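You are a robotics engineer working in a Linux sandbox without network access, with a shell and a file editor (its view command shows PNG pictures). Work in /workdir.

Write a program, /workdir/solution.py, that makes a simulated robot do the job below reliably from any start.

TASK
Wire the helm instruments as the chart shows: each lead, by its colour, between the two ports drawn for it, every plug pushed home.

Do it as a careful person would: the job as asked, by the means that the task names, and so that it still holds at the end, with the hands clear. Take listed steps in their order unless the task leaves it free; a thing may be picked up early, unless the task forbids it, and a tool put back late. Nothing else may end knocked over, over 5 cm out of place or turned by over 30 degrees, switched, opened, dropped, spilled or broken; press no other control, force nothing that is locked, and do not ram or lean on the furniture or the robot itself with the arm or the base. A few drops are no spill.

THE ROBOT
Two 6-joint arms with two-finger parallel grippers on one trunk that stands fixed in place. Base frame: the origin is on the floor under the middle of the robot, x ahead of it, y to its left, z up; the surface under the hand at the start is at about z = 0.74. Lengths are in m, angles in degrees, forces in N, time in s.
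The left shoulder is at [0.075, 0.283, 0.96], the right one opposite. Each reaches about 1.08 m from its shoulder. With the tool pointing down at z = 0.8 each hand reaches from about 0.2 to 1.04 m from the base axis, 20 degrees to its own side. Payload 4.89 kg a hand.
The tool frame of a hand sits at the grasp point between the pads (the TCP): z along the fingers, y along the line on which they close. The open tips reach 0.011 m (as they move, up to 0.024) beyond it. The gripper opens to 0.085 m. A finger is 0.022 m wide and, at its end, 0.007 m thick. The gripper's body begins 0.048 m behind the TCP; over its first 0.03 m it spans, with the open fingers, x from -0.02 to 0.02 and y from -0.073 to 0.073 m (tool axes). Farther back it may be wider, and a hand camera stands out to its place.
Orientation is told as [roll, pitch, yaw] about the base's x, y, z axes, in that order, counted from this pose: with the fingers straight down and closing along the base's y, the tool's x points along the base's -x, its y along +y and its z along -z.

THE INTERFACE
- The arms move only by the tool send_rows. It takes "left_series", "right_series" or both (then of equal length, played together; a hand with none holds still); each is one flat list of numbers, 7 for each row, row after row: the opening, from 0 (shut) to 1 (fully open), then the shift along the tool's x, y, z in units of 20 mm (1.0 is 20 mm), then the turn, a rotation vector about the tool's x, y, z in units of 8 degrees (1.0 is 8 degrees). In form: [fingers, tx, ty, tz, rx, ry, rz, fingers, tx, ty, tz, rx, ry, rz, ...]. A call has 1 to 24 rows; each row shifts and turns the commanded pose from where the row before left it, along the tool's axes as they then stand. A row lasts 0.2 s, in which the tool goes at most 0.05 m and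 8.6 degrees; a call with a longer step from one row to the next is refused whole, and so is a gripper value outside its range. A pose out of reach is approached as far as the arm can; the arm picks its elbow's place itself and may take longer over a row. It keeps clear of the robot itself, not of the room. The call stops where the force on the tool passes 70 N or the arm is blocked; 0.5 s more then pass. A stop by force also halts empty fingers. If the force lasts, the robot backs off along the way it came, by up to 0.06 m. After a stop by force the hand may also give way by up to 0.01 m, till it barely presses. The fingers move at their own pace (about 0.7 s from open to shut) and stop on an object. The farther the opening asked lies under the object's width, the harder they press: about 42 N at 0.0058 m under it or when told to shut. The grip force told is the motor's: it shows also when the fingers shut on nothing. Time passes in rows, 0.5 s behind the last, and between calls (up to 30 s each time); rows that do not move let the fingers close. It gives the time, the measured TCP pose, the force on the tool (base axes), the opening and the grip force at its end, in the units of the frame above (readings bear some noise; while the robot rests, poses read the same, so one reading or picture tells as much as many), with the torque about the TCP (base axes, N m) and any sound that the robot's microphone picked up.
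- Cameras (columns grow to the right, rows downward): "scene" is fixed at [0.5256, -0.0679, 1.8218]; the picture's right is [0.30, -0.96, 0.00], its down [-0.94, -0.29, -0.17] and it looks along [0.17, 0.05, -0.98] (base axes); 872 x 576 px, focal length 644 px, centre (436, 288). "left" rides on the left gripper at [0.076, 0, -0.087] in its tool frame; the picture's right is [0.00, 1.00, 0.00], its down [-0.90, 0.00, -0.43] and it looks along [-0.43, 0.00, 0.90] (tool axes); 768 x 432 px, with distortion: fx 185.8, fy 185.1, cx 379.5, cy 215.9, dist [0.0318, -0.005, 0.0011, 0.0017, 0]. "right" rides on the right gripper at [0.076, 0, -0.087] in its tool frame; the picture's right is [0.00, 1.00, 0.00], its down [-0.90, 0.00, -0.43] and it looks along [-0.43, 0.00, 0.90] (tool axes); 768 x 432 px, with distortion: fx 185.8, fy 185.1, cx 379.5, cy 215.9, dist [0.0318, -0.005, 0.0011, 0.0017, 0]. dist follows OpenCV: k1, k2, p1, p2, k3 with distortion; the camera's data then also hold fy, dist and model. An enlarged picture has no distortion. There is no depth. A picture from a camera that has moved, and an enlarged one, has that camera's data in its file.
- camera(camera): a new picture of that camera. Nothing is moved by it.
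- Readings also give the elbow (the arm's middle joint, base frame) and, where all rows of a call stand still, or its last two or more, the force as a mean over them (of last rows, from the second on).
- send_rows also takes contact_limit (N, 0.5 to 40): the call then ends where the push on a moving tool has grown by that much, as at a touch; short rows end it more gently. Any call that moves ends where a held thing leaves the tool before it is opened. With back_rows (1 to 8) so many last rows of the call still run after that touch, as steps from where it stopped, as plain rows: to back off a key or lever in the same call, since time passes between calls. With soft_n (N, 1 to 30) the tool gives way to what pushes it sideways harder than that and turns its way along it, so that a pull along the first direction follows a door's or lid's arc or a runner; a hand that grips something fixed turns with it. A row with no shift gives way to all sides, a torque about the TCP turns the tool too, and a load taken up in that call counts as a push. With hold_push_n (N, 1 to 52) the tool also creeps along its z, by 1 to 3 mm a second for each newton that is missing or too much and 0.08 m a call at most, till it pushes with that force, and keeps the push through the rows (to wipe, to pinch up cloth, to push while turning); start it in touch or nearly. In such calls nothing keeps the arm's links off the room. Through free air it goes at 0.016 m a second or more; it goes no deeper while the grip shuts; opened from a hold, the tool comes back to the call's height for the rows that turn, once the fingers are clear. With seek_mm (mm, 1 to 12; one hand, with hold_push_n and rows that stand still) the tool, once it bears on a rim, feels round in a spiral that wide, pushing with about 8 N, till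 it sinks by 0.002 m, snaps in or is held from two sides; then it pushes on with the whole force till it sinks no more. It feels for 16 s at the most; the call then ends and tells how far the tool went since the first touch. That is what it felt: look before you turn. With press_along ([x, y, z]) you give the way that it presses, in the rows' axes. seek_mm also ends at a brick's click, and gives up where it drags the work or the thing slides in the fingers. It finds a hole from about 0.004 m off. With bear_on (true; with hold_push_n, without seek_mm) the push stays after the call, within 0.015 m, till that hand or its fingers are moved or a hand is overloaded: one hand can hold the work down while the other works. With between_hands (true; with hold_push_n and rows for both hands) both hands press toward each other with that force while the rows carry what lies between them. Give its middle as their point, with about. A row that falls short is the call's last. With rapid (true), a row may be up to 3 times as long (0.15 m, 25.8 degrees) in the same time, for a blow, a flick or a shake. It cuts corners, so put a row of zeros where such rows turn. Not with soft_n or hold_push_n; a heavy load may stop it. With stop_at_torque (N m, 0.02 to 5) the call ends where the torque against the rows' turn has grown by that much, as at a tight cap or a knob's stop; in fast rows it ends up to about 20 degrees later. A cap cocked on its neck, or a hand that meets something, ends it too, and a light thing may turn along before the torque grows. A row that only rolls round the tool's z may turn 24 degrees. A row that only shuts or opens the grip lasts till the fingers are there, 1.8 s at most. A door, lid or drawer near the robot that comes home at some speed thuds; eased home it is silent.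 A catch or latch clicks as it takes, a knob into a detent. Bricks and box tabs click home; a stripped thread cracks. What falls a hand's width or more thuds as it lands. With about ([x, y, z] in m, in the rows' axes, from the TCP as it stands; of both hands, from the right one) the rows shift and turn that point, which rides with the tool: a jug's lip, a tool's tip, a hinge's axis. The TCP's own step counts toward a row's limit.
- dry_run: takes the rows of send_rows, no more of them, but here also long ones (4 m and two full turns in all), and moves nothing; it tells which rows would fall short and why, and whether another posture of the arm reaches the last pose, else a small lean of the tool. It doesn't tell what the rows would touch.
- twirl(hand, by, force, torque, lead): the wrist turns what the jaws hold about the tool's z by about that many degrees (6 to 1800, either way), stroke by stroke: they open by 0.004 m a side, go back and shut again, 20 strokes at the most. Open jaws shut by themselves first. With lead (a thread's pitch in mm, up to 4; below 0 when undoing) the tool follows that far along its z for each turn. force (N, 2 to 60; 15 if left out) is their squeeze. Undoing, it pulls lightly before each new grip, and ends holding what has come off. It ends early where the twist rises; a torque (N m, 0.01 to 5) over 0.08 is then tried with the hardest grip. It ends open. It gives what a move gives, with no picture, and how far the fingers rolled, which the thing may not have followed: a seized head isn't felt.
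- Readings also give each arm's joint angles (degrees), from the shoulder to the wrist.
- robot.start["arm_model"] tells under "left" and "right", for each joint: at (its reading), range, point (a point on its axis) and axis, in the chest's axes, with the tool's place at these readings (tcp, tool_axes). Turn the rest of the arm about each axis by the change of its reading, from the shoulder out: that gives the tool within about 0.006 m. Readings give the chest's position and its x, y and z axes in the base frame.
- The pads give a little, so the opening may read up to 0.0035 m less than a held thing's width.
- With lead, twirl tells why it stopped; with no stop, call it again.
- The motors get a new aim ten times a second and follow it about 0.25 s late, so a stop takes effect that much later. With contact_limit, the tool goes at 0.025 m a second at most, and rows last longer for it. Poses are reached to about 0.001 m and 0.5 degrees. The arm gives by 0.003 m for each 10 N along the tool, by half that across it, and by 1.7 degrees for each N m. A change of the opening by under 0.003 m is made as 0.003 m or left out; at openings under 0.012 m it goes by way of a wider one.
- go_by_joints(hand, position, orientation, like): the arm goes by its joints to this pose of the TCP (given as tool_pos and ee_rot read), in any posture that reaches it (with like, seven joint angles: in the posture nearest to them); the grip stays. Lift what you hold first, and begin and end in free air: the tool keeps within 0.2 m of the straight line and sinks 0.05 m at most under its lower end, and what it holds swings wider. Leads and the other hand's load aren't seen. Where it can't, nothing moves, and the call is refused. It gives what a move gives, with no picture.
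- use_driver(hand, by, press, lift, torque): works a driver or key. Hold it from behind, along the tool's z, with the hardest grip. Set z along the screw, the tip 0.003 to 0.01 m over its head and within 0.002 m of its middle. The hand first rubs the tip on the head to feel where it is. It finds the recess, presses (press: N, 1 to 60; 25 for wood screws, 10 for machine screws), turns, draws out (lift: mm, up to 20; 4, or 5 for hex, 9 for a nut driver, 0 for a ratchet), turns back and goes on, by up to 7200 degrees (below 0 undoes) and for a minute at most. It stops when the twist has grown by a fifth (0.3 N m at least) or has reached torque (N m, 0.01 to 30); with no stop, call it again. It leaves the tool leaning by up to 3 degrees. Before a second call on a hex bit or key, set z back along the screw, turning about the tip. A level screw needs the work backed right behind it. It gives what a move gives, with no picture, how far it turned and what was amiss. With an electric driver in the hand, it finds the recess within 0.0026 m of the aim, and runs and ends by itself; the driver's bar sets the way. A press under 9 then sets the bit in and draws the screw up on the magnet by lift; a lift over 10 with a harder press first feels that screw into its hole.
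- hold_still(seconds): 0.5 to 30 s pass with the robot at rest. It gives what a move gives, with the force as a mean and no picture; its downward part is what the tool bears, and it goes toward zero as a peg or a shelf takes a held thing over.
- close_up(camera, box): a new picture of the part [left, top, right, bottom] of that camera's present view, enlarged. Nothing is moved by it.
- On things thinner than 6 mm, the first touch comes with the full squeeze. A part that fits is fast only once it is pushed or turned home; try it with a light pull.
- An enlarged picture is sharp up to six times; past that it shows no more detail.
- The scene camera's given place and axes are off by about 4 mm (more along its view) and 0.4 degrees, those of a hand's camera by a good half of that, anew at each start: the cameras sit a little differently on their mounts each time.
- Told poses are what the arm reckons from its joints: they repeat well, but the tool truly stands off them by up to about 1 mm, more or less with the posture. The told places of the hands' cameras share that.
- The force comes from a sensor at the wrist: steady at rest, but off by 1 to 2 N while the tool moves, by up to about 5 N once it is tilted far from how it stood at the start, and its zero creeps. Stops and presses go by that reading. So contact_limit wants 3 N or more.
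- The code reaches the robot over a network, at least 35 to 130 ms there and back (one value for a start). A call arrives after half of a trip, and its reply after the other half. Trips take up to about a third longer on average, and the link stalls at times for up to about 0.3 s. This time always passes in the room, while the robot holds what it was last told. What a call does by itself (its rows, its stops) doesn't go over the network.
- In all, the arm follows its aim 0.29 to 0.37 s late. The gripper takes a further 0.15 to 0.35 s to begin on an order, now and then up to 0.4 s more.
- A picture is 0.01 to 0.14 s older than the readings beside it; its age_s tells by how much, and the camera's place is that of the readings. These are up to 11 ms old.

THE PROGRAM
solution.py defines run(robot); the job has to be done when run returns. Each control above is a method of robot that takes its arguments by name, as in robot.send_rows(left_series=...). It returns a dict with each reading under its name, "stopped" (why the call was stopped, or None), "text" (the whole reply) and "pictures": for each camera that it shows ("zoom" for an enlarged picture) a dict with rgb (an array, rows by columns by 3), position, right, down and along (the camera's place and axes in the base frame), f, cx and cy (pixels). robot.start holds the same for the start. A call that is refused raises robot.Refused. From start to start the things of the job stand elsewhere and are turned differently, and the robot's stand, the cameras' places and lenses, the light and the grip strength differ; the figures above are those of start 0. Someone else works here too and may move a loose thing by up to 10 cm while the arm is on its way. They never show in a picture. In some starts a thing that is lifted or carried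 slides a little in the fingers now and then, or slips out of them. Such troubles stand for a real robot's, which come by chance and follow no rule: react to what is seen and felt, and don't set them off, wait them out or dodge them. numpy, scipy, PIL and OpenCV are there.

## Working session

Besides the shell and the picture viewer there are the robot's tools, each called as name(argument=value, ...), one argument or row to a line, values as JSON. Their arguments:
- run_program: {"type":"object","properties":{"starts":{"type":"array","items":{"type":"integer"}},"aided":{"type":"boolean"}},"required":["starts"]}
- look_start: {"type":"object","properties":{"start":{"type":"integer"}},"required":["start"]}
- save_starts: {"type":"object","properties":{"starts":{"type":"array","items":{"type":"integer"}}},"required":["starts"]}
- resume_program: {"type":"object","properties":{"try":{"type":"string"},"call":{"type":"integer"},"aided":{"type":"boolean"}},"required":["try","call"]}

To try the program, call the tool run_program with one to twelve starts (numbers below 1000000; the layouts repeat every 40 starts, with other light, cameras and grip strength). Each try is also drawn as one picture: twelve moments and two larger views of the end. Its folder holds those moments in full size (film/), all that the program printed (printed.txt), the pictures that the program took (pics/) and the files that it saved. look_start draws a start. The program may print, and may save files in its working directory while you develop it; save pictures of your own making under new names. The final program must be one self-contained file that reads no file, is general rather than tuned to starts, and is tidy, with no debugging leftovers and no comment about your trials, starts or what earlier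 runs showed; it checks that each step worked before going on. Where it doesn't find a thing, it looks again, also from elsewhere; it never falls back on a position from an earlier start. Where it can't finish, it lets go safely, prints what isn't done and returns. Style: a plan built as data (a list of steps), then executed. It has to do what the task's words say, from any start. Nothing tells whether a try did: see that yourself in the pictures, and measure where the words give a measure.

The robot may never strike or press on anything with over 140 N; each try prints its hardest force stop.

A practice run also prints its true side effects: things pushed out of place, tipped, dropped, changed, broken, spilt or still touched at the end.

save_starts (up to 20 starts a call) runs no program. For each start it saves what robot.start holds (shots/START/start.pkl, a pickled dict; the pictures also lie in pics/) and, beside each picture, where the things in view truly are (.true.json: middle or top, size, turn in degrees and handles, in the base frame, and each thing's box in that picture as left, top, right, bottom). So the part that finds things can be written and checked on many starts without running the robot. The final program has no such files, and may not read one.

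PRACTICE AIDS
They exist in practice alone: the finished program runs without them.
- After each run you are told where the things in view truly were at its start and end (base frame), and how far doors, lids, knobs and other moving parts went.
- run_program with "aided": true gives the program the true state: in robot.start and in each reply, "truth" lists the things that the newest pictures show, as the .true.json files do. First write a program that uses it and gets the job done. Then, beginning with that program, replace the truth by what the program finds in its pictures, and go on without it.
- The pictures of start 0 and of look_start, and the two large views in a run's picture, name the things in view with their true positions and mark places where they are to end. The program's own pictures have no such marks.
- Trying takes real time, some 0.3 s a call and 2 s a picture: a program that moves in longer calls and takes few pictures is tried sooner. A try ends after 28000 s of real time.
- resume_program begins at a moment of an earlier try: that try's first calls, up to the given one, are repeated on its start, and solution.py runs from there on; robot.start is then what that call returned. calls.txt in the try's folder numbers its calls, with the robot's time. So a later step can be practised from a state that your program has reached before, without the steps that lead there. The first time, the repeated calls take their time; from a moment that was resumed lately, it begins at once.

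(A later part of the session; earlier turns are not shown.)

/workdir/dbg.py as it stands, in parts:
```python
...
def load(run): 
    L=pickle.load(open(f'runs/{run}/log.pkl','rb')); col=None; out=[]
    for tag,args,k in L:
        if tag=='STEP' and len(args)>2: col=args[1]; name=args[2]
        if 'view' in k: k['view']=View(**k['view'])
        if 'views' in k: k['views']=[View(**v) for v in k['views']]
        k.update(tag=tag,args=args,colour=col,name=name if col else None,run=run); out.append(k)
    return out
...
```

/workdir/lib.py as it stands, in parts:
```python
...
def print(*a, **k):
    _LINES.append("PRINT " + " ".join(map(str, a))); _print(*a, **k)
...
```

```bash
cd /workdir && cat -n src/f_job.py | head -330
```

```text
     1	# ---------------------------------------------------------------- the job
     2	
     3	PIN_TIP = np.array([BODY_HALF + PIN_LENGTH, 0.0, 0.0])
     4	GRIPPER_CORNERS = np.array([[x, y, z] for x, half, z in (
     5	    (-0.011, 0.022, SHUT_TIP), (0.011, 0.022, SHUT_TIP), (-0.02, 0.04, -0.03), (0.02, 0.04, -0.03),
     6	    (-0.02, 0.063, -0.06), (0.02, 0.063, -0.06), (0.1, 0.03, -0.075)) for y in (-half, half)])
     7	
     8	
     9	def grasp_pose(plug, tilt=TILT, turn=0.0):
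    10	    """The tool's pose for a plug on the mat: the pads 1 mm off the mat, and on the rear of the plug's body."""
    11	    lean = np.radians(tilt)
    12	    rise = SHUT_TIP * np.cos(lean) + PAD_WIDTH / 2 * np.sin(lean) + 0.001 - BODY_RADIUS
    13	    pose = tool_pose(plug[:3, 3] - 0.003 * plug[:3, 0], tilt, wrapped(heading(plug) + turn))
    14	    return pose @ frame([0, 0, -rise / np.cos(lean)])
    15	
    16	
    17	USUAL_HOLD = inverse(grasp_pose(frame()))
    18	
    19	
    20	def aimed(port, gap, held=USUAL_HOLD):
    21	    """The tool's pose that puts a held plug on a port's axis, the pin's tip `gap` short of the port."""
    22	    return port @ frame(-PIN_TIP - [gap, 0, 0]) @ inverse(held)
    23	
    24	
    25	def backed_off(pose, by):
    26	    return pose @ frame([0, 0, -by])
    27	
    28	
    29	def at_travel_height(pose):
    30	    return shifted(pose, (TRAVEL_HEIGHT - pose[2, 3]) * UP)
    31	
    32	
    33	def rest_pose(hand):
    34	    return tool_pose([0.38, hand.side * 0.36, 1.05])
    35	
    36	
    37	@dataclass(frozen=True)
    38	class Grasp:
    39	    """How to take a plug, and whether it can go to its port in this hold."""
    40	    hand: Hand
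    41	    tilt: float
    42	    turn: float
    43	    direct: bool
    44	
    45	
    46	class Job:
    47	    """What is known of the board and the leads, and the actions on them. An action that fails raises Trouble."""
    48	
    49	    def __init__(self, robot):
    50	        readings = dict(robot.start)
    51	        self.hands = [Hand(robot, name, readings) for name in ("left", "right")]
    52	        self.board = None
    53	        self.wired = {}
    54	        self.home = set()
    55	        self.rejected = []
    56	        self.crowded = False
    57	        self.holder, self.held = None, None
    58	
    59	    def other(self, hand):
    60	        return self.hands[hand is self.hands[0]]
    61	
    62	    def nearest_hand(self, *poses):
    63	        """The hand that reaches these poses with the least stretch, and that stretch."""
    64	        return min(((hand, max(map(hand.stretch, poses))) for hand in self.hands), key=lambda pair: pair[1])
    65	
    66	    def port(self, name):
    67	        return self.board @ frame([0, PORTS[name], 0])
    68	
    69	    def bring_over(self, hand, pose):
    70	        """Put the other hand out of the way, and bring this one over a pose, ready to take a plug."""
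    71	        self.other(hand).arrive(rest_pose(self.other(hand)))
    72	        hand.opening = PICK_OPENING
    73	        hand.arrive(at_travel_height(pose), settle=1)
    74	
    75	    # ------------------------------------------------ looking
    76	
    77	    def track_board(self, views):
    78	        """Find the board anew. Returns whether it has moved."""
    79	        board, scores = locate_board(views, self.wired)
    80	        note("board", board, scores, views=views, wired=dict(self.wired))  #dev
    81	        if np.sum(scores > 0.45) < 5:
    82	            raise Trouble("the row of ports is not to be seen")
    83	        moved = self.board is None or np.abs(apply(board, PORT_PLACES) - apply(self.board, PORT_PLACES)).max() > 0.012
    84	        self.board = board
    85	        return moved
    86	
    87	    def survey(self, attempt):
    88	        """Look at the board with both cameras, at each attempt from somewhere else."""
    89	        x, *ys = LOOKOUTS[attempt % len(LOOKOUTS)]
    90	        middle = frame([0.8, 0, 0]) if self.board is None else self.board
    91	        move_together({hand: at_travel_height(middle @ tool_pose([x, y, 0], TILT)) for hand, y in zip(self.hands, ys)})
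    92	        views = [hand.look() for hand in self.hands]
    93	        self.track_board(views)
    94	        return views
    95	
    96	    def choose_plug(self, views, colour, name):
    97	        """The pose of the plug to put into a port: of its lead's loose plugs, the one on that port's side."""
    98	        seated = [apply(self.port(each), [-BODY_HALF, 0, 0]) for each in CHART[colour] if each in self.wired]
    99	        found = [(score - 0.3 * sum(distance(plug, bad) < 0.02 for bad in self.rejected), plug)
   100	                 for view in views for score, plug in find_plugs(view, self.board, colour)
   101	                 if all(np.linalg.norm(view.project(place) - view.project(plug[:3, 3])) > 14 for place in seated)
   102	                 and self.choose_grasp(plug, name)]
   103	        note("plugs", colour, [(round(float(s), 2), (p[:2, 3] * 1000).round().tolist(), round(heading(p))) for s, p in found])  #dev
   104	        if not found:
   105	            raise Trouble(f"no loose {colour} plug is to be seen where a hand can take it")
   106	        (_, best), *others = distinct(found, 0.03)
   107	        plugs = [best] + [plug for score, plug in others[:1] if score > 0.55 and not seated]
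   108	        side = np.sign(2 * PORTS[name] - sum(PORTS[each] for each in CHART[colour]))
   109	        return max(plugs, key=lambda plug: side * (inverse(self.board) @ plug)[1, 3])
   110	
   111	    def seating(self, hand, colour, name):
   112	        """From a close picture: the port's pose, and how far its plug stands off it (inf if no plug shows)."""
   113	        port = self.port(name)
   114	        view = hand.zoom(apply(port, [[0.0, 0, RING_RADIUS], [-0.045, 0, 0]]), 16)
   115	        port, ring_share = fit_port(view, filled_ring_outline, port, 0.006)
   116	        plug, share = fit_plug(view, colour, port @ frame([-BODY_HALF - 0.002, 0, 0]), [0.005, 0.001, 0.0002, 1, 1], 0.01)
   117	        standing = -apply(inverse(port), plug[:3, 3])[0] - BODY_HALF
   118	        note("seating", name, inverse(port) @ plug, round(standing * 1000, 1), ring_share, share, view=view, port=port, plug=plug)  #dev
   119	        return port, standing if share > 0.35 else np.inf
   120	
   121	    # ------------------------------------------------ picking up, carrying and laying down
   122	
   123	    def can_take(self, grasp):
   124	        """Whether the wrist can turn to this pose, and the gripper then keeps off the instruments."""
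   125	        corners = apply(inverse(self.board) @ grasp, GRIPPER_CORNERS)
   126	        return abs(tool_yaw(grasp)) < 135 and np.all((corners[:, 0] < -0.004) | (corners[:, 2] > TOP_LEVEL))
   127	
   128	    def choose_grasp(self, plug, name):
   129	        """A grasp for a plug, if there is one; by choice the one with which it can go straight to its port."""
   130	        hand, stretch = self.nearest_hand(grasp_pose(plug), aimed(self.port(name), -PIN_LENGTH))
   131	        if stretch < MOST_STRETCH and self.can_take(grasp_pose(plug)) and not self.crowded:
   132	            return Grasp(hand, TILT, 0.0, direct=True)
   133	        for turn, tilt in product((0, 180, 25, -25, 155, -155), (0.0, TILT)):
   134	            hand, stretch = self.nearest_hand(grasp_pose(plug, tilt, turn))
   135	            if stretch < MOST_STRETCH and self.can_take(grasp_pose(plug, tilt, turn)):
   136	                return Grasp(hand, tilt, turn, direct=False)
   137	        return None
   138	
   139	    def measure_plug(self, hand, colour, plug):
   140	        """The exact place and heading of a plug that lies under the hand, flat or with its rear on a cord."""
   141	        view = hand.zoom([plug[:3, 3]], 45)
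   142	        near = [pose for _, pose in find_plugs(view, self.board, colour) if distance(pose, plug) < 0.06]
   143	        spread = [0.008, 0.008, 0.003, 2, 8]
   144	        seen, share = fit_plug(view, colour, near[0] if near else plug, spread, 0.012, pitches=(0, 10, 20))
   145	        note("hover", len(near), inverse(plug) @ seen, seen, share, view=view, plug=seen)  #dev
   146	        if share < 0.4:
   147	            self.rejected.append(plug)
   148	            raise Trouble(f"the {colour} plug is not where it seemed to be")
   149	        return frame(seen[:3, 3], turned(yaw=heading(seen)))
   150	
   151	    def approach(self, colour, name, plug):
   152	        """Hover over a plug and measure it, anew if it lies otherwise than it seemed. Returns its pose and grasp."""
   153	        for _ in range(3):
   154	            grasp = self.choose_grasp(plug, name)
   155	            if not grasp:
   156	                break
   157	            hand, hover = grasp.hand, shifted(grasp_pose(plug, grasp.tilt, grasp.turn), 0.045 * UP)
   158	            self.bring_over(hand, hover)
   159	            hand.arrive(hover, 0.005, settle=1, contact_limit=8)
   160	            seemed, plug = plug, self.measure_plug(hand, colour, plug)
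   161	            if (distance(plug, seemed) < 0.025 and abs(wrapped(heading(plug) - heading(seemed))) < 30
   162	                    and self.can_take(grasp_pose(plug, grasp.tilt, grasp.turn))):
   163	                return plug, grasp
   164	            hand.arrive(at_travel_height(hand.pose))
   165	        self.rejected.append(plug)
   166	        raise Trouble(f"no way was found to take the {colour} plug")
   167	
   168	    def pick(self, colour, plug, grasp):
   169	        """Take a plug off the mat by its body. If the fingers find no room, the next try is made upright."""
   170	        hand, target = grasp.hand, grasp_pose(plug, grasp.tilt, grasp.turn)
   171	        hand.arrive(shifted(target, 0.022 * UP), 0.02)
   172	        hand.move(shifted(target, -0.005 * UP), 0.0015, contact_limit=4)
   173	        hand.shift(0.001 * UP)
   174	        above = hand.pose[2, 3] - target[2, 3]
   175	        note("touch", round(above * 1000, 1))  #dev
   176	        self.crowded = not self.crowded
   177	        if above > (0.003 if grasp.tilt else 0.007):
   178	            raise Trouble(f"something lies in the fingers' way beside the {colour} plug")
   179	        hand.grip(0.0)
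   180	        if abs(hand.gap - 2 * BODY_RADIUS) > 0.002:
   181	            hand.grip(PICK_OPENING)
   182	            raise Trouble(f"the fingers did not close on the {colour} plug alone")
   183	        self.holder, self.crowded = hand, False
   184	        rise = above * UP * (abs(above) > 0.003)
   185	        self.held = inverse(shifted(grasp_pose(frame(), grasp.tilt, 180.0 * (abs(grasp.turn) > 90)), rise))
   186	        self.carry(shifted(hand.pose, 0.075 * UP))
   187	
   188	    def check_hold(self):
   189	        if self.holder.gap < BODY_RADIUS or "left the" in str(self.holder.readings["stopped"]):
   190	            self.holder.grip(PICK_OPENING)
   191	            self.holder = None
   192	            raise Trouble("the plug slipped out of the fingers")
   193	
   194	    def carry(self, target):
   195	        """Move with a plug in the hand, stopping if its cord pulls or it is lost."""
   196	        stopped = self.holder.move(target, 0.005, settle=1, contact_limit=12)
   197	        self.check_hold()
   198	        if stopped:
   199	            raise Trouble(f"the plug was held back on its way ({stopped})")
   200	
   201	    def lay_down(self, wish_y):
   202	        """Lay the held plug on a bare spot of the mat, its pin turned toward the instruments as far as the wrist goes."""
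   203	        hand = self.holder
   204	        plug, yaw = hand.pose @ self.held, tool_yaw(hand.pose)
   205	        turn = turned(yaw=np.clip(wrapped(yaw - heading(plug) + heading(self.board)), -90, 90) - yaw)
   206	        spots = bare_spots(hand.look(), self.board, (-0.13, wish_y), 0.04)
   207	        self.carry(hand.first_in_reach(frame(apply(self.board, spot + 0.085 * UP), turn @ plug[:3, :3]) @ inverse(self.held)
   208	                                       for spot in spots if abs(spot[1] - wish_y) < 0.1))
   209	        self.let_go()
   210	
   211	    def let_go(self):
   212	        """Lower the held plug to whatever is under it, and open the fingers."""
   213	        hand, self.holder = self.holder, None
   214	        hand.shift((TABLE_HEIGHT - hand.pose[2, 3]) * UP, 0.003, contact_limit=4)
   215	        hand.shift(0.001 * UP)
   216	        hand.grip(PICK_OPENING)
   217	
   218	    # ------------------------------------------------ plugging in
   219	
   220	    def steady(self, helper, name):
   221	        """Press the board down with the free hand's closed fingers, on a bare spot of the mat."""
   222	        wish = np.array([-0.16, PORTS[name] + helper.side * 0.26, 0.0])
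   223	        helper.opening = 0.0
   224	        lookouts = (self.board @ tool_pose(wish + [-way, helper.side * way, 0]) for way in np.arange(0, 0.3, 0.01))
   225	        helper.arrive(helper.first_in_reach(map(at_travel_height, lookouts)), settle=1)
   226	        view = helper.look()
   227	        if self.track_board([view, self.other(helper).look()]):
   228	            raise Trouble("the board has been moved")
   229	        overs = (self.board @ tool_pose(spot + (SHUT_TIP + 0.1) * UP) for spot in bare_spots(view, self.board, wish, 0.026)
   230	                 if 0.22 < helper.side * (spot[1] - PORTS[name]) < 0.45)
   231	        over = helper.first_in_reach(pose for pose in overs if all(distance(pose, bad) > 0.03 for bad in self.rejected))
   232	        note("steady", inverse(self.board) @ over, helper.stretch(over), view=view)  #dev
   233	        self.rejected.append(over)
   234	        helper.arrive(over)
   235	        helper.arrive(shifted(over, -0.085 * UP), 0.005, contact_limit=8)
   236	        if not helper.shift(-0.025 * UP, 0.002, contact_limit=4):
   237	            raise Trouble("the steadying hand did not come down on the mat")
   238	        play({helper: [helper.row()] * 6}, hold_push_n=STEADYING_FORCE, bear_on=True)
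   239	        self.rejected.pop()
   240	
   241	    def measure_hold(self, view, colour):
   242	        """Find anew how the plug lies in the fingers."""
   243	        hand = self.holder
   244	        spread = [0.003, 0.0005, 0.0005, 5, 0.3]
   245	        plug, share = fit_plug(view, colour, hand.pose @ self.held, spread, 0.008, pitches=(0, -8, 8))
   246	        note("hold", inverse(USUAL_HOLD) @ inverse(hand.pose) @ plug, share, view=view, plug=plug, tool=hand.pose, prior=self.held)  #dev
   247	        if share < 0.3:
   248	            raise Trouble("the plug does not show well between the fingers")
   249	        self.held = inverse(hand.pose) @ plug
   250	
   251	    def zoom_on_hold(self, port):
   252	        plug = self.holder.pose @ self.held
   253	        return self.holder.zoom([apply(plug, [-0.02, 0, -BODY_RADIUS]), apply(port, [0, 0, RING_RADIUS])], 7)
   254	
   255	    def sight(self, colour, port):
   256	        """Measure the port and the held plug in one close picture, moving until the port shows between the fingers."""
   257	        for _ in range(4):
   258	            self.carry(aimed(port, 0.034, self.held))
   259	            view = self.zoom_on_hold(port)
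   260	            seen, share = fit_port(view, ring_outline, port, 0.009)
   261	            note("sight", inverse(port) @ seen, share, view=view, port=seen)  #dev
   262	            if share < 0.35:
   263	                raise Trouble("the port does not show well")
   264	            change = np.abs(apply(inverse(port), seen[:3, 3])[1:]).max()
   265	            port = frame(seen[:3, 3], self.board[:3, :3])
   266	            if change < 0.002:
   267	                break
   268	        self.measure_hold(view, colour)
   269	        pads_front = apply(inverse(self.held), GRIPPER_CORNERS[0])[0]
   270	        if pads_front > BODY_HALF - 0.001 or abs(self.held[2, 0] - USUAL_HOLD[2, 0]) > 0.2:
   271	            raise Trouble("the plug has slid in the fingers")
   272	        return port
   273	
   274	    def depth(self, port):
   275	        """How far the held plug's pin is in the port."""
   276	        return apply(inverse(port) @ self.holder.pose @ self.held, PIN_TIP)[0]
   277	
   278	    def feel_for_hole(self, port):
   279	        """Feel round the port's rim with the pin; if it sinks in, set it straight. Returns the port's pose as felt."""
   280	        hand = self.holder
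   281	        play({hand: [hand.row()] * 3}, hold_push_n=12, seek_mm=4, press_along=(port[:3, 0] @ hand.pose[:3, :3]).tolist())
   282	        self.check_hold()
   283	        depth = self.depth(port)
   284	        note("felt", round(depth * 1000, 1), inverse(port) @ hand.pose @ self.held, hand.force)  #dev
   285	        if depth > ENTRY_DEPTH:
   286	            port = frame(apply(hand.pose @ self.held, PIN_TIP - [depth, 0, 0]), port[:3, :3])
   287	            hand.move(aimed(port, -depth, self.held), 0.001, settle=1)
   288	        return port
   289	
   290	    def enter(self, colour, name):
   291	        """Bring the pin into the port's mouth. Returns the port's pose and the force read in free air."""
   292	        hand, port = self.holder, self.port(name)
   293	        for _ in range(3):
   294	            port = self.sight(colour, port)
   295	            self.carry(aimed(port, 0.004, self.held))
   296	            free = hand.force
   297	            note("aimed", inverse(port) @ hand.pose @ self.held, free)  #dev
   298	            hand.shift(0.014 * port[:3, 0], 0.001, contact_limit=11)
   299	            self.check_hold()
   300	            note("entered", round(self.depth(port) * 1000, 1), inverse(port) @ hand.pose @ self.held, hand.force - free)  #dev
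   301	            if self.depth(port) < ENTRY_DEPTH:
   302	                port = self.feel_for_hole(port)
   303	            if self.depth(port) > ENTRY_DEPTH:
   304	                return port, free
   305	            hand.shift(-0.012 * port[:3, 0], 0.004)
   306	        raise Trouble(f"the {colour} plug does not go into {name}")
   307	
   308	    def push(self, port, free):
   309	        """Push the held plug along the port's axis until it will go no farther. Returns whether it clicked."""
   310	        hand, axis = self.holder, port[:3, 0]
   311	        clicked = hand.heard_snap()
   312	        for _ in range(18):
   313	            before = self.depth(port)
   314	            hand.shift(0.002 * axis, 0.001)
   315	            force, depth = (free - hand.force) @ axis, self.depth(port)
   316	            note("push", round(depth * 1000, 1), (hand.force - free).round(1), clicked)  #dev
   317	            if (clicked and depth - before < 0.0006 and force > 15) or force > MOST_PUSH or depth > PIN_LENGTH + 0.008:
   318	                break
   319	            clicked = clicked or hand.heard_snap()
   320	        clicked = clicked or hand.heard_snap()
   321	        hand.shift(-0.7 * axis * max(0.0, force - 5) / ARM_STIFFNESS, 0.004)
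   322	        return clicked
   323	
   324	    def push_home(self, colour, name, port, free):
   325	        """Push the plug in, let go of it, and look whether it is home."""
   326	        hand, again = self.holder, name in self.wired
   327	        clicked = self.push(port, free)
   328	        if not clicked and not again:
   329	            self.measure_hold(self.zoom_on_hold(port), colour)
   330	            if self.depth(port) < ENTRY_DEPTH:
```

```bash
cd /workdir && cat -n src/f_job.py | tail -n +331
```

```text
   331	                hand.shift(-0.03 * port[:3, 0], 0.004)
   332	                raise Trouble(f"the {colour} plug sticks in the mouth of {name}")
   333	        self.wired[name], self.holder = colour, None
   334	        hand.grip(PICK_OPENING)
   335	        hand.move(backed_off(hand.pose, 0.055), 0.015, settle=1)
   336	        if self.seating(hand, colour, name)[1] > (HOME_GAP if again else HOME_GAP / 2):
   337	            raise Trouble(f"the {colour} plug is not home in {name}")
   338	        self.home.add(name)
   339	
   340	    def plug_in(self, views, colour, name):
   341	        """Take a loose plug and put it into its port, or lay it down where it can be taken better."""
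   342	        plug, grasp = self.approach(colour, name, self.choose_plug(views, colour, name))
   343	        hand = grasp.hand
   344	        self.pick(colour, plug, grasp)
   345	        if not grasp.direct:
   346	            self.lay_down(hand.side * max(hand.side * PORTS[name], -hand.side * self.board[1, 3]))
   347	            raise Trouble(f"the {colour} plug had to be laid down for a better hold")
   348	        self.carry(shifted(aimed(self.port(name), 0.07, self.held), 0.04 * UP))
   349	        self.steady(self.other(hand), name)
   350	        self.push_home(colour, name, *self.enter(colour, name))
   351	
   352	    def push_again(self, colour, name):
   353	        """Take hold of a plug that is in its port but not home, and push it in."""
   354	        over = backed_off(aimed(self.port(name), -PIN_LENGTH), 0.055)
   355	        hand, _ = self.nearest_hand(aimed(self.port(name), -PIN_LENGTH))
   356	        self.bring_over(hand, over)
   357	        self.steady(self.other(hand), name)
   358	        hand.arrive(over, 0.005, settle=1, contact_limit=8)
   359	        port, standing = self.seating(hand, colour, name)
   360	        if standing > PIN_LENGTH + 0.003:
   361	            del self.wired[name]
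   362	            raise Trouble(f"the {colour} plug has come out of {name}")
   363	        hand.arrive(aimed(port, standing - PIN_LENGTH), 0.003, contact_limit=6)
   364	        free = hand.force
   365	        hand.grip(0.0)
   366	        self.holder, self.held = hand, USUAL_HOLD
   367	        self.push_home(colour, name, port, free)
   368	
   369	    def withdraw(self):
   370	        """Lift both hands off the board; a plug that is still held is laid down."""
   371	        for hand in self.hands:
   372	            if hand is not self.holder and hand.pose[2, 3] < TRAVEL_HEIGHT - 0.025:
   373	                hand.move(at_travel_height(hand.pose))
   374	        if self.holder:
   375	            try:
   376	                self.other(self.holder).arrive(rest_pose(self.other(self.holder)))
   377	                place = apply(inverse(self.board), self.holder.pose[:3, 3])
   378	                self.carry(shifted(self.holder.pose, self.board[:3, 0] * min(0.0, -0.1 - place[0])))
   379	                self.lay_down(place[1])
   380	            except Trouble:
   381	                if self.holder:
   382	                    self.let_go()
   383	            self.withdraw()
   384	
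   385	    # ------------------------------------------------ the steps of the plan
   386	
   387	    def calibrate(self, attempt):
   388	        """Calibrate both cameras, over the bare near part of the table."""
   389	        move_together({hand: tool_pose([0.36, hand.side * (0.2 + 0.02 * attempt), TRAVEL_HEIGHT], 4 * attempt)
   390	                       for hand in self.hands})
   391	        for hand in self.hands:
   392	            hand.calibrate()
   393	
   394	    def connect(self, attempt, colour, name):
   395	        """Put one of a lead's plugs into a port, and push it home."""
   396	        views = self.survey(attempt)
   397	        if name in self.wired:
   398	            self.push_again(colour, name)
   399	        else:
   400	            self.plug_in(views, colour, name)
   401	
   402	    def check(self, attempt, colour, name):
   403	        """See that a plug is still home after all the other work, and put it right if it is not."""
   404	        if name in self.home:
   405	            self.home.remove(name)
   406	            over = backed_off(aimed(self.port(name), -PIN_LENGTH), 0.13)
   407	            hand, _ = self.nearest_hand(over)
   408	            self.bring_over(hand, over)
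   409	            if self.seating(hand, colour, name)[1] < HOME_GAP:
   410	                self.home.add(name)
   411	                return
   412	        self.connect(attempt, colour, name)
   413	
   414	    def rest(self, attempt):
   415	        move_together({hand: rest_pose(hand) for hand in self.hands})
   416	
   417	
```

```bash
cd /workdir && cat pushes.py stats.py dbg.py; python3 pushes.py 30 012 | cut -c1-220 | head -80
```

```text
import glob,re,sys
lim=float(sys.argv[1])
for f in sorted(sum([glob.glob(f'runs/{p}*/trace.txt') for p in sys.argv[2:]],[])):
    L=open(f).read().split('\n'); cur=None
    for l in L:
        p=l.split()
        if l.startswith('STEP'): step=' '.join(p[3:]); info=[]; ps=[]
        if l.startswith('hold'): info.append('hold '+' '.join(p[i].strip('[],') for i in (1,3,5,7)))
        if l.startswith(('entered','felt')): info.append(p[0][:4]+' '+' '.join(p[i].strip('[],') for i in (1,3,4,6)))
        if l.startswith('push'): ps.append((p[1],-float(p[2][1:-1]),p[-1]=='True'))
        if l.startswith('seating') and ps:
            if max(x[1] for x in ps)>lim or (lim<0 and any(i.startswith('felt') for i in info)) and False or float(p[-3])>0.5:
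                print(f[5:-10],step,'|',' | '.join(info),'|',' '.join(f"{a}:{b:.0f}{'*'*c}" for a,b,c in ps),'| stand',p[-3])
            ps=[]
from dbg import *
import glob,sys,re,collections
R=collections.defaultdict(list)
for d in sorted(sum([glob.glob(f'runs/{p}*') for p in sys.argv[1:]],[])):
    r=d[5:]; L=load(r); T=open(d+'/trace.txt').read(); mx=0; big=[]
    for e in L:
        a=e['args']; t=e['tag']
        if t=='STEP': act=a[0]
        if t=='calibrate': R['cal share'].append(a[2])
        if t=='board': R['board n'].append(np.sum(a[1]>0.45))
        if t=='hover': R['hover share'].append(a[3]); R['hover off'].append(np.linalg.norm(a[1][:3,3])*1000)
        if t=='touch': R['touch'].append(a[0])
        if t=='sight': R['ring share'].append(a[1])
        if t=='hold':
            s=six(a[0]); R['hold share'].append(a[1]); R['hold x'].append(s[0]); R['hold z'].append(s[2]); R['hold pitch'].append(s[4])
            if abs(s[0])>2.5 or abs(s[4])>4: big.append((e['name'],s[[0,2,4]].round(1).tolist()))
        if t=='entered': s=six(a[1]); R['ent depth'].append(a[0]); R['ent y'].append(s[1]); R['ent z'].append(s[2]); R['ent z '+e['name']].append(s[2])
        if t=='push': mx=max(mx,-a[1][0]); last=a
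        if t=='seating':
            R[f'{act} standing'].append(a[2]); R[f'{act} share'].append(a[4]); R[f'{act} ring'].append(a[3])
            if act=='connect': R['stand '+e['name']].append(a[2]); R['end depth'].append(last[0]); R['end force'].append(-last[1][0])
    g=[float(x) for x in re.findall(r'g0.01[56]\d* ([\d.]+)',T)]
    print(r,'maxpush',round(mx),'grip',round(np.median(g)),'snaps',T.count('snap'),'other heard',set(re.findall(r'heard: ([^\']*)',T))-{'snap'},big)
for k in sorted(R): v=np.array(R[k],float); print(f'{k:24s} n{len(v):4d} min {v.min():7.2f} p5 {np.percentile(v,5):7.2f} med {np.median(v):7.2f} p95 {np.percentile(v,95):7.2f} max {v.max():7.2f}')
from lib import *
import pickle
def wr(f,rgb): cv2.imwrite(f,np.ascontiguousarray(rgb[...,::-1]))
def draw(view,outline,pose,im=None,col=(255,0,255)):
    im=view.rgb.copy() if im is None else im
    p,n=outline(view,pose)
    for q in view.project(apply(pose,p)): cv2.circle(im,(int(q[0]*16),int(q[1]*16)),12,col,-1,cv2.LINE_AA,4)
    return im
def six(p): return np.r_[p[:3,3]*1000,Rotation.from_matrix(p[:3,:3]).as_rotvec(degrees=True)].round(2)
np.set_printoptions(suppress=True,precision=4,linewidth=200)
def load(run): 
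    L=pickle.load(open(f'runs/{run}/log.pkl','rb')); col=None; out=[]
    for tag,args,k in L:
        if tag=='STEP' and len(args)>2: col=args[1]; name=args[2]
        if 'view' in k: k['view']=View(**k['view'])
        if 'views' in k: k['views']=[View(**v) for v in k['views']]
        k.update(tag=tag,args=args,colour=col,name=name if col else None,run=run); out.append(k)
    return out
def sheet(ims,cols=3,w=512,f='tmp/a.png'):
    h=int(w*435/768); ims=[cv2.resize(i,(w,h),interpolation=cv2.INTER_AREA) for i in ims]
    while len(ims)%cols: ims.append(ims[0]*0)
    wr(f,np.vstack([np.hstack(ims[i:i+cols]) for i in range(0,len(ims),cols)]))
def show(e,txt=''):
    im=e['view'].rgb.copy()
    if 'plug' in e: draw(e['view'],plug_outline,e['plug'],im)
    if 'port' in e: draw(e['view'],ring_outline,e['port'],im,(0,255,255))
    cv2.putText(im,f"{e['run'][4:]} {e['tag']} {e['name']} {txt}",(5,25),0,0.8,(255,255,255),2); return im
012_start29 SUPPLY 12 V 1 | hold 0.3 -0.1 -3.1 0.716 | ente 2.8 -0.0 -0.4 0.3 | felt 6.7 0.7 1.2 2.7 | 6.9:17 7.1:19 7.8:24 8.2:28 10.8:29 13.9:26 14.3:32 16.1:30 18.6:29 20.8:29* | stand -0.5
012_start35 PLOTTER POWER 1 | hold 0.0 0.1 0.4 0.652 | ente 4.5 0.3 -0.8 0.5 | hold -8.3 -1.7 -11.4 0.68 | 4.5:4 4.7:12 5.0:17 6.9:15 8.0:19 8.8:21 9.5:24 10.3:26 11.6:31 12.3:34 13.7:35 14.4:38 15.1:42 15.5:46 21.1:36 |
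012_start35 PLOTTER POWER 2 |  | 0.1:6 0.3:12 0.9:15 1.4:20 1.7:24 2.0:28 4.9:27 6.6:27 9.0:30 15.5:6 18.6:15 18.7:21 18.7:26 18.7:33 18.7:38 18.8:45 18.9:50 | stand 9.7
012_start35 PLOTTER POWER 3 |  | 0.6:5 0.6:9 0.8:16 0.9:20 1.0:25 2.0:30 2.9:30 3.3:36 16.3:6 17.3:10 18.7:13 18.7:18 18.7:24 18.8:29 18.8:37 18.8:41 19.0:48 | stand 9.2
012_start35 PLOTTER POWER 4 |  | 1.1:7 1.2:13 1.3:18 2.0:21 8.3:10 9.6:12 11.2:12 12.4:15 16.4:9 16.9:12 18.0:15 18.0:20 18.1:25 18.1:32 18.2:37 18.2:44 18.3:48 | stand 9.5
012_start35 PLOTTER POWER 5 |  | 0.5:10 0.7:13 0.8:17 0.9:21 1.4:26 10.1:9 12.2:10 13.3:11 15.9:10 17.4:10 18.1:14 18.1:22 18.1:26 18.1:34 18.3:39 18.3:46 18.3:50 | stand 10.1
012_start35 PLOTTER POWER 6 |  | 0.3:5 1.9:7 3.0:8 5.3:8 7.2:8 8.6:9 10.1:10 11.0:13 14.9:9 15.3:11 16.3:14 17.0:17 17.3:23 17.6:31 17.7:34 17.8:38 18.0:45 18.2:50 | stand 14.3
012_start35 PLOTTER POWER 7 |  | 2.5:-0 4.0:0 5.5:1 7.4:2 8.5:1 10.6:2 11.7:2 13.6:2 15.0:3 17.5:4 18.2:5 18.2:10 18.3:17 18.3:21 18.7:29 18.7:34 18.8:40 18.8:44 | stand 19.0
012_start37 SOUNDER DEPTH 0 | hold 0.4 0.2 -1.3 0.771 | ente 0.6 0.1 -0.0 0.5 | felt 10.7 2.6 0.6 2.0 | hold -0.5 0.2 -4.0 0.608 | 10.9:8 11.7:9 11.8:15 11.7:22 11.9:27 12.3:33 12.5:36 19.0:23 | stand 0.4
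012_start9 PLOTTER DEPTH 1 | hold 1.0 -0.2 -1.6 0.772 | ente 4.2 -0.3 -0.7 -0.1 | felt 9.2 -0.3 -2.7 2.1 | 9.5:10 9.6:17 9.6:21 10.2:24 12.7:22 14.6:25 15.0:30* | stand 1.5
012_start9 PLOTTER DEPTH 2 |  | 9.9:5 9.9:11 9.7:16 9.8:19 10.9:23 12.3:26 13.2:26 16.2:24 17.4:24 17.6:29 18.7:32 18.8:40 18.9:42 26.7:27 | stand 0.4
```

```bash
cd /workdir && grep -h "^entered" runs/009_*/trace.txt runs/008_*/trace.txt | awk '{print $2}' | sort -n | tr '\n' ' '; echo; grep -h -B0 -A12 "^entered" runs/009_start1/trace.txt | grep -v "^    " | head -60
```

```text
-1.5 -1.5 -1.3 2.1 2.5 2.7 2.8 2.9 2.9 2.9 3.1 3.1 3.2 3.2 3.3 3.3 3.5 3.5 3.5 3.6 3.8 3.9 3.9 4.1 4.4 4.4 4.6 4.6 4.9 5.0 5.0 5.3 5.7 5.8 5.9 6.0 6.0 6.1 6.1 6.2 6.2 6.2 6.3 6.3 6.3 6.3 6.4 6.4 6.4 6.5 6.5 6.5 6.5 6.5 6.5 6.5 6.6 6.6 6.6 6.6 6.6 6.7 6.7 6.7 6.7 6.7 6.7 6.7 6.7 6.8 6.8 6.8 6.8 6.8 6.8 6.8 6.8 6.9 6.9 6.9 6.9 7.0 7.0 7.0 7.0 7.0 7.0 7.1 7.1 7.1 7.1 7.1 7.2 7.3 7.3 7.3 7.3 7.4 7.4 7.4 7.4 7.5 7.5 7.5 7.6 7.6 7.6 7.6 7.6 7.7 7.8 7.8 7.8 8.4 9.2 9.2 
entered 4.9 [-20.8, 0.2, 0.2, -0.1, 0.4, 0.1] [4.0, -0.1, 0.2]
push 4.7 [-0.3, -1.1, 0.8] False
push 5.8 [-5.1, -2.0, 1.7] False
push 6.5 [-8.9, -1.5, 2.5] False
push 7.6 [-12.5, -2.7, 2.9] False
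push 9.6 [-10.7, -1.5, 1.8] False
push 11.4 [-10.9, -2.7, 1.8] False
--
entered 7.2 [-18.5, -0.0, -0.2, -0.3, 0.2, -0.1] [-7.1, 1.3, 0.6]
push 8.1 [-10.7, 0.9, 0.5] False
push 9.8 [-11.6, 2.2, 0.3] False
push 11.9 [-11.6, 1.8, 0.7] False
push 12.5 [-13.9, 1.9, 1.3] True
push 12.6 [-20.0, 1.7, 2.1] True
--
entered 5.0 [-20.7, 0.2, -0.1, -0.1, 0.2, -0.1] [4.7, -0.1, -0.1]
push 5.0 [-1.5, 1.4, 1.3] False
push 5.7 [-7.0, 2.8, 1.9] False
push 6.2 [-9.8, 3.0, 1.1] False
push 7.4 [-13.6, 4.2, 1.4] False
push 7.8 [-17.2, 4.1, 1.9] False
push 11.1 [-13.7, 3.5, 1.7] False
--
entered 7.1 [-18.6, 0.1, 0.5, 0.1, 0.4, -0.1] [-10.1, 0.9, 2.6]
push 10.1 [-8.8, 0.1, 1.8] False
push 11.4 [-11.1, 0.7, 2.5] False
push 11.5 [-17.1, -0.8, 3.2] True
seating SOUNDER DEPTH [-14.7, 0.1, -0.0, 0.0, 0.4, -0.3] 0.0 0.387 0.952
--
entered 4.4 [-21.3, 0.0, -0.3, 0.2, 0.4, -0.1] [-0.7, 1.3, 1.3]
push 4.4 [-2.6, 1.8, 1.8] False
push 4.7 [-9.0, 2.7, 3.3] False
push 6.5 [-9.2, 2.3, 3.5] False
push 7.2 [-14.8, 2.8, 4.2] False
push 7.8 [-18.0, 2.4, 4.6] False
push 10.4 [-16.3, 3.6, 4.7] False
--
entered 3.9 [-21.8, -0.2, -0.4, -0.5, 0.2, -0.1] [-2.4, 0.5, 0.2]
push 4.0 [-4.6, -0.3, -0.5] False
push 4.0 [-11.7, -0.8, 0.4] False
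push 6.4 [-11.7, -1.3, -3.6] False
push 8.6 [-9.5, -0.7, -3.9] False
push 9.5 [-14.5, 0.0, -1.6] False
push 9.9 [-19.0, -1.3, -0.7] False
--
entered 2.5 [-23.2, 0.2, 0.2, 0.1, 0.7, -0.3] [-0.6, 0.1, 0.7]
sight [-0.3, 0.2, -0.4, 0.0, 0.0, -0.0] 0.936
hold [1.3, 0.1, 0.1, -0.4, 1.2, -0.1] 0.713
aimed [-30.3, 0.3, 0.1, 0.2, -0.3, 0.2] [-0.2, 0.0, 0.4]
entered 3.1 [-22.6, 0.1, 0.5, 0.1, 0.2, 0.0] [-1.7, -0.7, -0.3]
push 3.1 [-8.3, -2.6, 0.7] False
push 5.2 [-6.4, -1.5, 1.2] False
push 5.7 [-9.2, -3.3, 1.3] False
push 6.7 [-13.3, -3.3, 2.4] False
push 7.3 [-16.6, -5.0, 3.1] False
push 7.9 [-19.8, -5.2, 3.4] False
--
entered 7.3 [-18.4, -0.1, -0.5, 0.2, 0.2, 0.1] [-7.8, 2.0, 0.7]
push 9.1 [-9.4, 1.7, 1.6] False
push 10.7 [-9.1, 1.5, 2.0] False
```

```bash
cd /workdir && cat > tmp/ent.py <<'E'
import glob,sys
for f in sorted(sum([glob.glob(f'runs/{p}*/trace.txt') for p in sys.argv[1:]],[])):
    L=open(f).read().split('\n'); info=[]; low=False; fault=''
    for l in L+['STEP x x x x']:
        p=l.split()
        if l.startswith('STEP'):
            if low: print(f[5:-10],step,fault,' '.join(info))
            step=' '.join(p[3:]); info=[]; low=False; fault=''
        if 'FAULT' in l: fault='['+p[2]+']'
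        if l.startswith(('entered','felt')):
            info.append('|'+p[0][:4]+' '+' '.join(p[i].strip('[],') for i in (1,3,4,6))+'|')
            if float(p[1])<4.5: low=True
        if l.startswith('push'): info.append(f"{p[1]}:{-float(p[2][1:-1]):.0f}{'*'*(p[-1]=='True')}")
        if l.startswith('seating'): info.append('stand '+p[-3])
E
python3 tmp/ent.py 008 009 011 012 | cut -c1-260
```

```text
009_start1 PLOTTER GPS 0  |ente 4.4 0.0 -0.3 0.4| 4.4:3 4.7:9 6.5:9 7.2:15 7.8:18 10.4:16 12.2:16 12.3:24* stand -0.1
009_start1 AERIAL GPS 0  |ente 3.9 -0.2 -0.4 0.2| 4.0:5 4.0:12 6.4:12 8.6:10 9.5:14 9.9:19 10.2:23 10.9:30 12.0:30 13.2:33 15.1:33 16.4:36* 18.0:38* 23.0:28* stand 0.7
009_start1 PLOTTER POWER 0  |ente 2.5 0.2 0.2 0.7| |ente 3.1 0.1 0.5 0.2| 3.1:8 5.2:6 5.7:9 6.7:13 7.3:17 7.9:20 11.4:15 11.9:22* stand 0.1
009_start10 PLOTTER DATA 0  |ente 4.1 -0.2 0.2 0.3| 4.1:2 4.9:6 5.8:10 6.6:14 7.4:18 9.6:16 11.6:17 11.6:21* stand -0.2
009_start10 PLOTTER GPS 0  |ente 2.7 0.3 0.2 0.2| 2.7:5 4.6:6 5.9:10 6.6:12 7.0:15 9.1:16 10.8:15 11.4:20* stand 0.0
009_start11 RADIO DATA 0  |ente 3.3 0.2 -0.1 0.2| 3.3:6 5.9:6 6.7:9 7.6:12 9.9:10 11.5:10 12.0:16* stand -0.0
009_start11 PLOTTER DEPTH 0  |ente 3.5 -0.3 0.1 0.5| 3.4:7 4.1:8 6.0:11 6.4:14 7.3:17 7.9:20 10.8:18 12.0:20* 12.2:26* stand -0.1
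009_start11 SUPPLY 12 V 0  |ente 3.3 0.0 -0.7 0.3| 3.4:5 3.5:10 6.5:10 6.9:14 7.5:17 8.1:20 11.4:15 12.3:19* 12.4:24* stand -0.1
009_start12 PLOTTER DEPTH 0  |ente 3.1 0.1 -0.4 0.4| 3.1:5 3.4:12 6.4:8 7.1:11 8.2:15 10.8:12 12.3:13* 12.3:21* stand -0.0
009_start12 PLOTTER GPS 0  |ente 3.2 -0.1 -0.3 0.7| 3.3:8 3.5:11 6.5:9 7.0:12 8.1:16 10.9:14 12.0:17* 12.1:23* stand 0.0
009_start13 PLOTTER DEPTH 0  |ente 2.9 0.2 -0.3 0.2| 3.0:7 3.6:5 5.8:10 6.5:13 7.5:17 9.9:16 11.3:16 11.6:19* stand -0.1
009_start13 PLOTTER GPS 0  |ente 2.9 0.1 -0.5 0.4| 3.0:7 3.1:13 5.9:10 6.2:14 7.0:18 7.7:22 11.4:16 11.6:20* stand -0.0
009_start14 SOUNDER DEPTH 0  |ente 3.9 -0.0 0.3 0.6| 3.9:7 5.0:8 6.4:11 7.2:14 7.7:18 10.0:17 11.8:17 12.1:23* stand -0.1
009_start14 PLOTTER GPS 0  |ente 2.8 0.4 -0.1 0.3| 2.8:6 3.0:12 6.2:10 6.6:15 6.9:17 7.7:21 11.0:16 11.8:20* 11.9:26* stand -0.2
009_start14 AERIAL GPS 0  |ente 3.5 0.1 0.0 0.4| 3.6:5 3.8:11 6.3:11 6.9:15 7.6:19 8.1:21 11.9:16 12.3:23* stand -0.1
009_start3 PLOTTER DEPTH 0  |ente 3.6 0.2 0.0 0.4| 3.6:5 4.4:8 6.4:10 6.8:13 7.4:17 8.2:20 11.8:16 11.8:21* stand -0.2
009_start3 PLOTTER GPS 0  |ente -1.3 -0.1 0.6 0.5| |ente -1.5 0.1 0.5 0.5| |ente -1.5 -0.1 0.4 0.1|
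009_start4 SOUNDER DEPTH 0  |ente 3.2 0.0 -0.3 0.3| 3.3:8 5.4:5 6.2:8 7.1:11 8.0:14 10.5:13 11.8:14 11.8:22* stand -0.1
009_start5 RADIO DATA 0  |ente 3.8 -0.1 -0.2 0.3| 3.7:4 5.5:6 5.9:9 6.7:13 7.7:16 9.6:15 11.8:15 11.9:21* stand -0.2
009_start5 PLOTTER GPS 0  |ente 2.1 -0.1 -0.7 0.3| |ente 5.3 -0.3 0.1 0.2| 5.4:8 5.4:11 5.8:16 6.7:20 9.7:16 11.2:18 11.3:24* stand 0.1
009_start5 PLOTTER POWER 0  |ente 4.4 -0.0 0.2 0.1| 4.2:5 4.8:8 5.9:11 6.7:15 8.7:14 10.4:14 11.3:19* 11.3:24* stand -0.0
009_start6 PLOTTER DEPTH 0  |ente 2.9 -0.1 -0.4 0.3| 2.9:5 3.2:11 5.9:8 6.5:12 7.2:15 8.0:18 11.8:15 11.9:20* stand -0.1
009_start8 RADIO DATA 0  |ente 3.5 -0.3 -0.0 0.2| 3.5:9 3.8:11 6.3:11 7.1:14 7.6:17 8.1:20 11.7:16 12.3:21* stand -0.1
011_start2 PLOTTER DEPTH 0 [miss] |ente 1.3 -0.3 -0.4 0.5| |felt 7.2 2.0 2.0 0.4| 7.0:5 7.4:12 8.0:14 10.2:14 12.0:15 12.1:22* stand -0.4
011_start2 PLOTTER POWER 2  |ente 1.1 0.1 0.7 0.3| |felt 6.8 0.2 1.8 1.1| 6.7:10 8.9:13 10.2:15* 10.3:23* stand 0.2
011_start24 PLOTTER DEPTH 0 [miss] |ente 1.4 -0.2 -0.5 0.8| |felt 7.9 2.5 2.3 2.4| 7.5:6 7.6:10 10.0:10 12.2:10 12.3:16* stand -0.4
011_start5 PLOTTER DEPTH 0 [miss] |ente 1.3 0.3 -0.4 0.3| |felt 9.2 2.3 1.9 1.1| 9.2:8 10.6:9 12.2:11 12.3:16* stand -0.4
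011_start7 RADIO DATA 1  |ente 3.1 0.1 -0.8 0.3| 3.1:9 3.3:11 3.7:17 7.0:13 7.4:17 7.9:20 11.6:15 12.6:18* 12.6:25* stand -0.3
011_start7 PLOTTER DEPTH 0 [miss] |ente 1.8 -0.4 0.4 0.2| 1.8:5 1.9:11 1.8:17 1.8:23 1.9:28 2.1:33 3.2:37 3.6:40 5.7:41 7.9:41 9.6:41 12.3:40 13.9:40 20.2:30
012_start17 PLOTTER DEPTH 1  |ente 3.0 -0.2 -0.3 0.4| |felt 7.6 -0.4 0.8 2.3| 7.3:4 7.3:12 9.0:14 10.9:14 11.9:19* 12.0:24* stand -0.2
012_start17 SOUNDER DEPTH 0 [miss] |ente 1.6 0.7 -1.2 0.3| |felt 8.2 2.5 1.3 0.7| 8.3:8 8.6:13 9.5:14 11.8:13 12.8:16* 12.8:24* stand -0.1
012_start17 PLOTTER GPS 1  |ente 3.8 0.5 0.7 -0.1| |felt 6.4 -0.6 1.0 2.3| 6.8:13 8.3:16 9.8:16 10.8:22* 10.9:24* stand 0.2
012_start21 PLOTTER POWER 0 [miss] |ente 1.5 0.0 -0.1 0.1| |felt 7.8 0.5 3.0 0.7| 7.8:9 7.8:12 8.5:17 11.7:13 12.6:15* 12.6:22* stand -0.2
012_start29 PLOTTER DATA 1  |ente 3.3 0.1 -0.1 0.4| |felt 7.7 -0.2 1.6 3.7| 8.1:10 8.2:18 8.4:20 11.5:16 12.0:20* stand -0.3
012_start29 SUPPLY 12 V 1  |ente 2.8 -0.0 -0.4 0.3| |felt 6.7 0.7 1.2 2.7| 6.9:17 7.1:19 7.8:24 8.2:28 10.8:29 13.9:26 14.3:32 16.1:30 18.6:29 20.8:29* stand -0.5
012_start35 PLOTTER DEPTH 0 [miss] |ente 1.1 0.4 -0.2 0.6| |felt 7.3 -0.5 3.5 1.7| 7.3:6 7.3:13 7.8:16 10.7:13 12.2:15* 12.3:22* stand -0.2
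012_start35 PLOTTER POWER 2  |ente -2.8 1.0 -0.6 0.5|
012_start37 SOUNDER DEPTH 0 [miss] |ente 0.6 0.1 -0.0 0.5| |felt 10.7 2.6 0.6 2.0| 10.9:8 11.7:9 11.8:15 11.7:22 11.9:27 12.3:33 12.5:36 19.0:23 stand 0.4
012_start37 PLOTTER GPS 1  |ente 0.6 0.0 0.2 0.0| |felt 6.0 -0.4 2.0 2.5| 5.8:8 6.0:13 7.4:13 9.8:13 10.0:17* stand -0.1
012_start37 AERIAL GPS 1  |ente 3.4 -0.2 0.3 0.5| |felt 7.4 -0.9 0.6 1.3| 7.3:8 7.3:10 7.5:17 8.2:20 11.3:16 12.5:18* 12.8:26* stand 0.2
012_start9 PLOTTER DEPTH 1  |ente 4.2 -0.3 -0.7 -0.1| |felt 9.2 -0.3 -2.7 2.1| 9.5:10 9.6:17 9.6:21 10.2:24 12.7:22 14.6:25 15.0:30* stand 1.5
012_start9 PLOTTER POWER 0 [miss] |ente 1.9 0.1 -0.0 0.5| |felt 9.5 2.4 -0.9 2.8| 9.5:7 10.2:9 11.8:10 12.9:15* 13.0:22* stand -0.2
```

```bash
cd /workdir && ls shots | head -50 | tr '\n' ' '; ls shots/3 shots/3/pics; python3 -c "
import json,glob
f=sorted(glob.glob('shots/3/pics/*scene*.true.json'))[0]
d=json.load(open(f)); 
t=d if isinstance(d,list) else d.get('things',d)
for x in (t if isinstance(t,list) else t.items()): print(str(x)[:250])
" | head -40; grep -n -i -A8 "trouble" runs/012_start29/trace.txt | grep -i -B3 -A3 "sent" | cut -c1-250 | head -30
```

```text
0 1 10 11 12 13 14 15 16 17 18 19 2 20 21 22 23 24 25 26 27 28 29 3 30 31 32 33 34 35 36 37 38 39 4 5 6 7 8 9 shots/3:
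pics
start.pkl

shots/3/pics:
000_left.json
000_left.png
000_left.true.json
000_right.json
000_right.png
000_right.true.json
000_scene.json
000_scene.png
000_scene.true.json
{'name': 'red instrument lead', 'centre': [0.569, -0.006, 0.755], 'corners': [[0.569, -0.266, 0.76], [0.568, 0.254, 0.76], [0.568, 0.254, 0.76], [0.569, -0.266, 0.76]], 'top_z': 0.76, 'box': [357, 291, 666, 405]}
{'name': 'red instrument plug', 'centre': [0.568, 0.278, 0.76], 'size': [0.016, 0.016, 0.053], 'yaw': 1.0, 'tilt': 90, 'foot_top_z': [0.751, 0.768], 'box': [323, 402, 358, 418]}
{'name': 'red instrument plug', 'centre': [0.57, -0.291, 0.76], 'size': [0.016, 0.016, 0.053], 'yaw': 1.0, 'tilt': 90, 'foot_top_z': [0.751, 0.768]}
{'name': 'yellow instrument lead', 'centre': [0.613, 0.084, 0.755], 'corners': [[0.614, -0.176, 0.76], [0.613, 0.344, 0.76], [0.613, 0.344, 0.76], [0.614, -0.176, 0.76]], 'top_z': 0.76, 'box': [291, 281, 605, 398]}
{'name': 'yellow instrument plug', 'centre': [0.613, 0.368, 0.76], 'size': [0.016, 0.016, 0.053], 'yaw': 1.0, 'tilt': 90, 'foot_top_z': [0.751, 0.768], 'box': [257, 394, 292, 410]}
{'name': 'yellow instrument plug', 'centre': [0.614, -0.2, 0.76], 'size': [0.016, 0.016, 0.053], 'yaw': 1.0, 'tilt': 90, 'foot_top_z': [0.751, 0.768], 'box': [604, 269, 637, 284]}
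{'name': 'blue instrument lead', 'centre': [0.658, 0.014, 0.755], 'corners': [[0.659, -0.246, 0.76], [0.658, 0.274, 0.76], [0.658, 0.274, 0.76], [0.659, -0.246, 0.76]], 'top_z': 0.76, 'box': [326, 241, 635, 354]}
{'name': 'blue instrument plug', 'centre': [0.658, 0.298, 0.76], 'size': [0.016, 0.016, 0.053], 'yaw': 1.0, 'tilt': 90, 'foot_top_z': [0.751, 0.768], 'box': [293, 351, 327, 367]}
{'name': 'blue instrument plug', 'centre': [0.66, -0.27, 0.76], 'size': [0.016, 0.016, 0.053], 'yaw': 1.0, 'tilt': 90, 'foot_top_z': [0.751, 0.768], 'box': [633, 229, 661, 244]}
{'name': 'green instrument lead', 'centre': [0.704, 0.104, 0.755], 'corners': [[0.704, -0.156, 0.76], [0.703, 0.364, 0.76], [0.703, 0.364, 0.76], [0.704, -0.156, 0.76]], 'top_z': 0.76, 'box': [261, 234, 572, 346]}
{'name': 'green instrument plug', 'centre': [0.703, 0.389, 0.76], 'size': [0.016, 0.016, 0.053], 'yaw': 1.0, 'tilt': 90, 'foot_top_z': [0.751, 0.768], 'box': [228, 343, 263, 359]}
{'name': 'green instrument plug', 'centre': [0.704, -0.18, 0.76], 'size': [0.016, 0.016, 0.053], 'yaw': 1.0, 'tilt': 90, 'foot_top_z': [0.751, 0.768], 'box': [570, 222, 603, 237]}
{'name': 'helm instrument board', 'centre': [0.709, 0.054, 0.803], 'size': [0.8, 0.35, 0.127], 'yaw': -90.0, 'tilt': 0, 'foot_top_z': [0.74, 0.867], 'box': [174, 92, 704, 472]}
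19:PRINT Trouble: the right hand did not get where it was sent (None).
20-    t25.1 r n4  [0.8346, -0.2918, 0.9371] [0.2, -20.0, -81.8] F[1.3, 0.4, -0.4] g0.0267 0.1  
21-STEP connect green PLOTTER DATA 1
22-    t28.5 l n13  [0.7153, 0.2558, 0.9455] [0.1, -20.2, 0.8] F[0.1, -0.8, 0.1] g0.0853 0.1  
```

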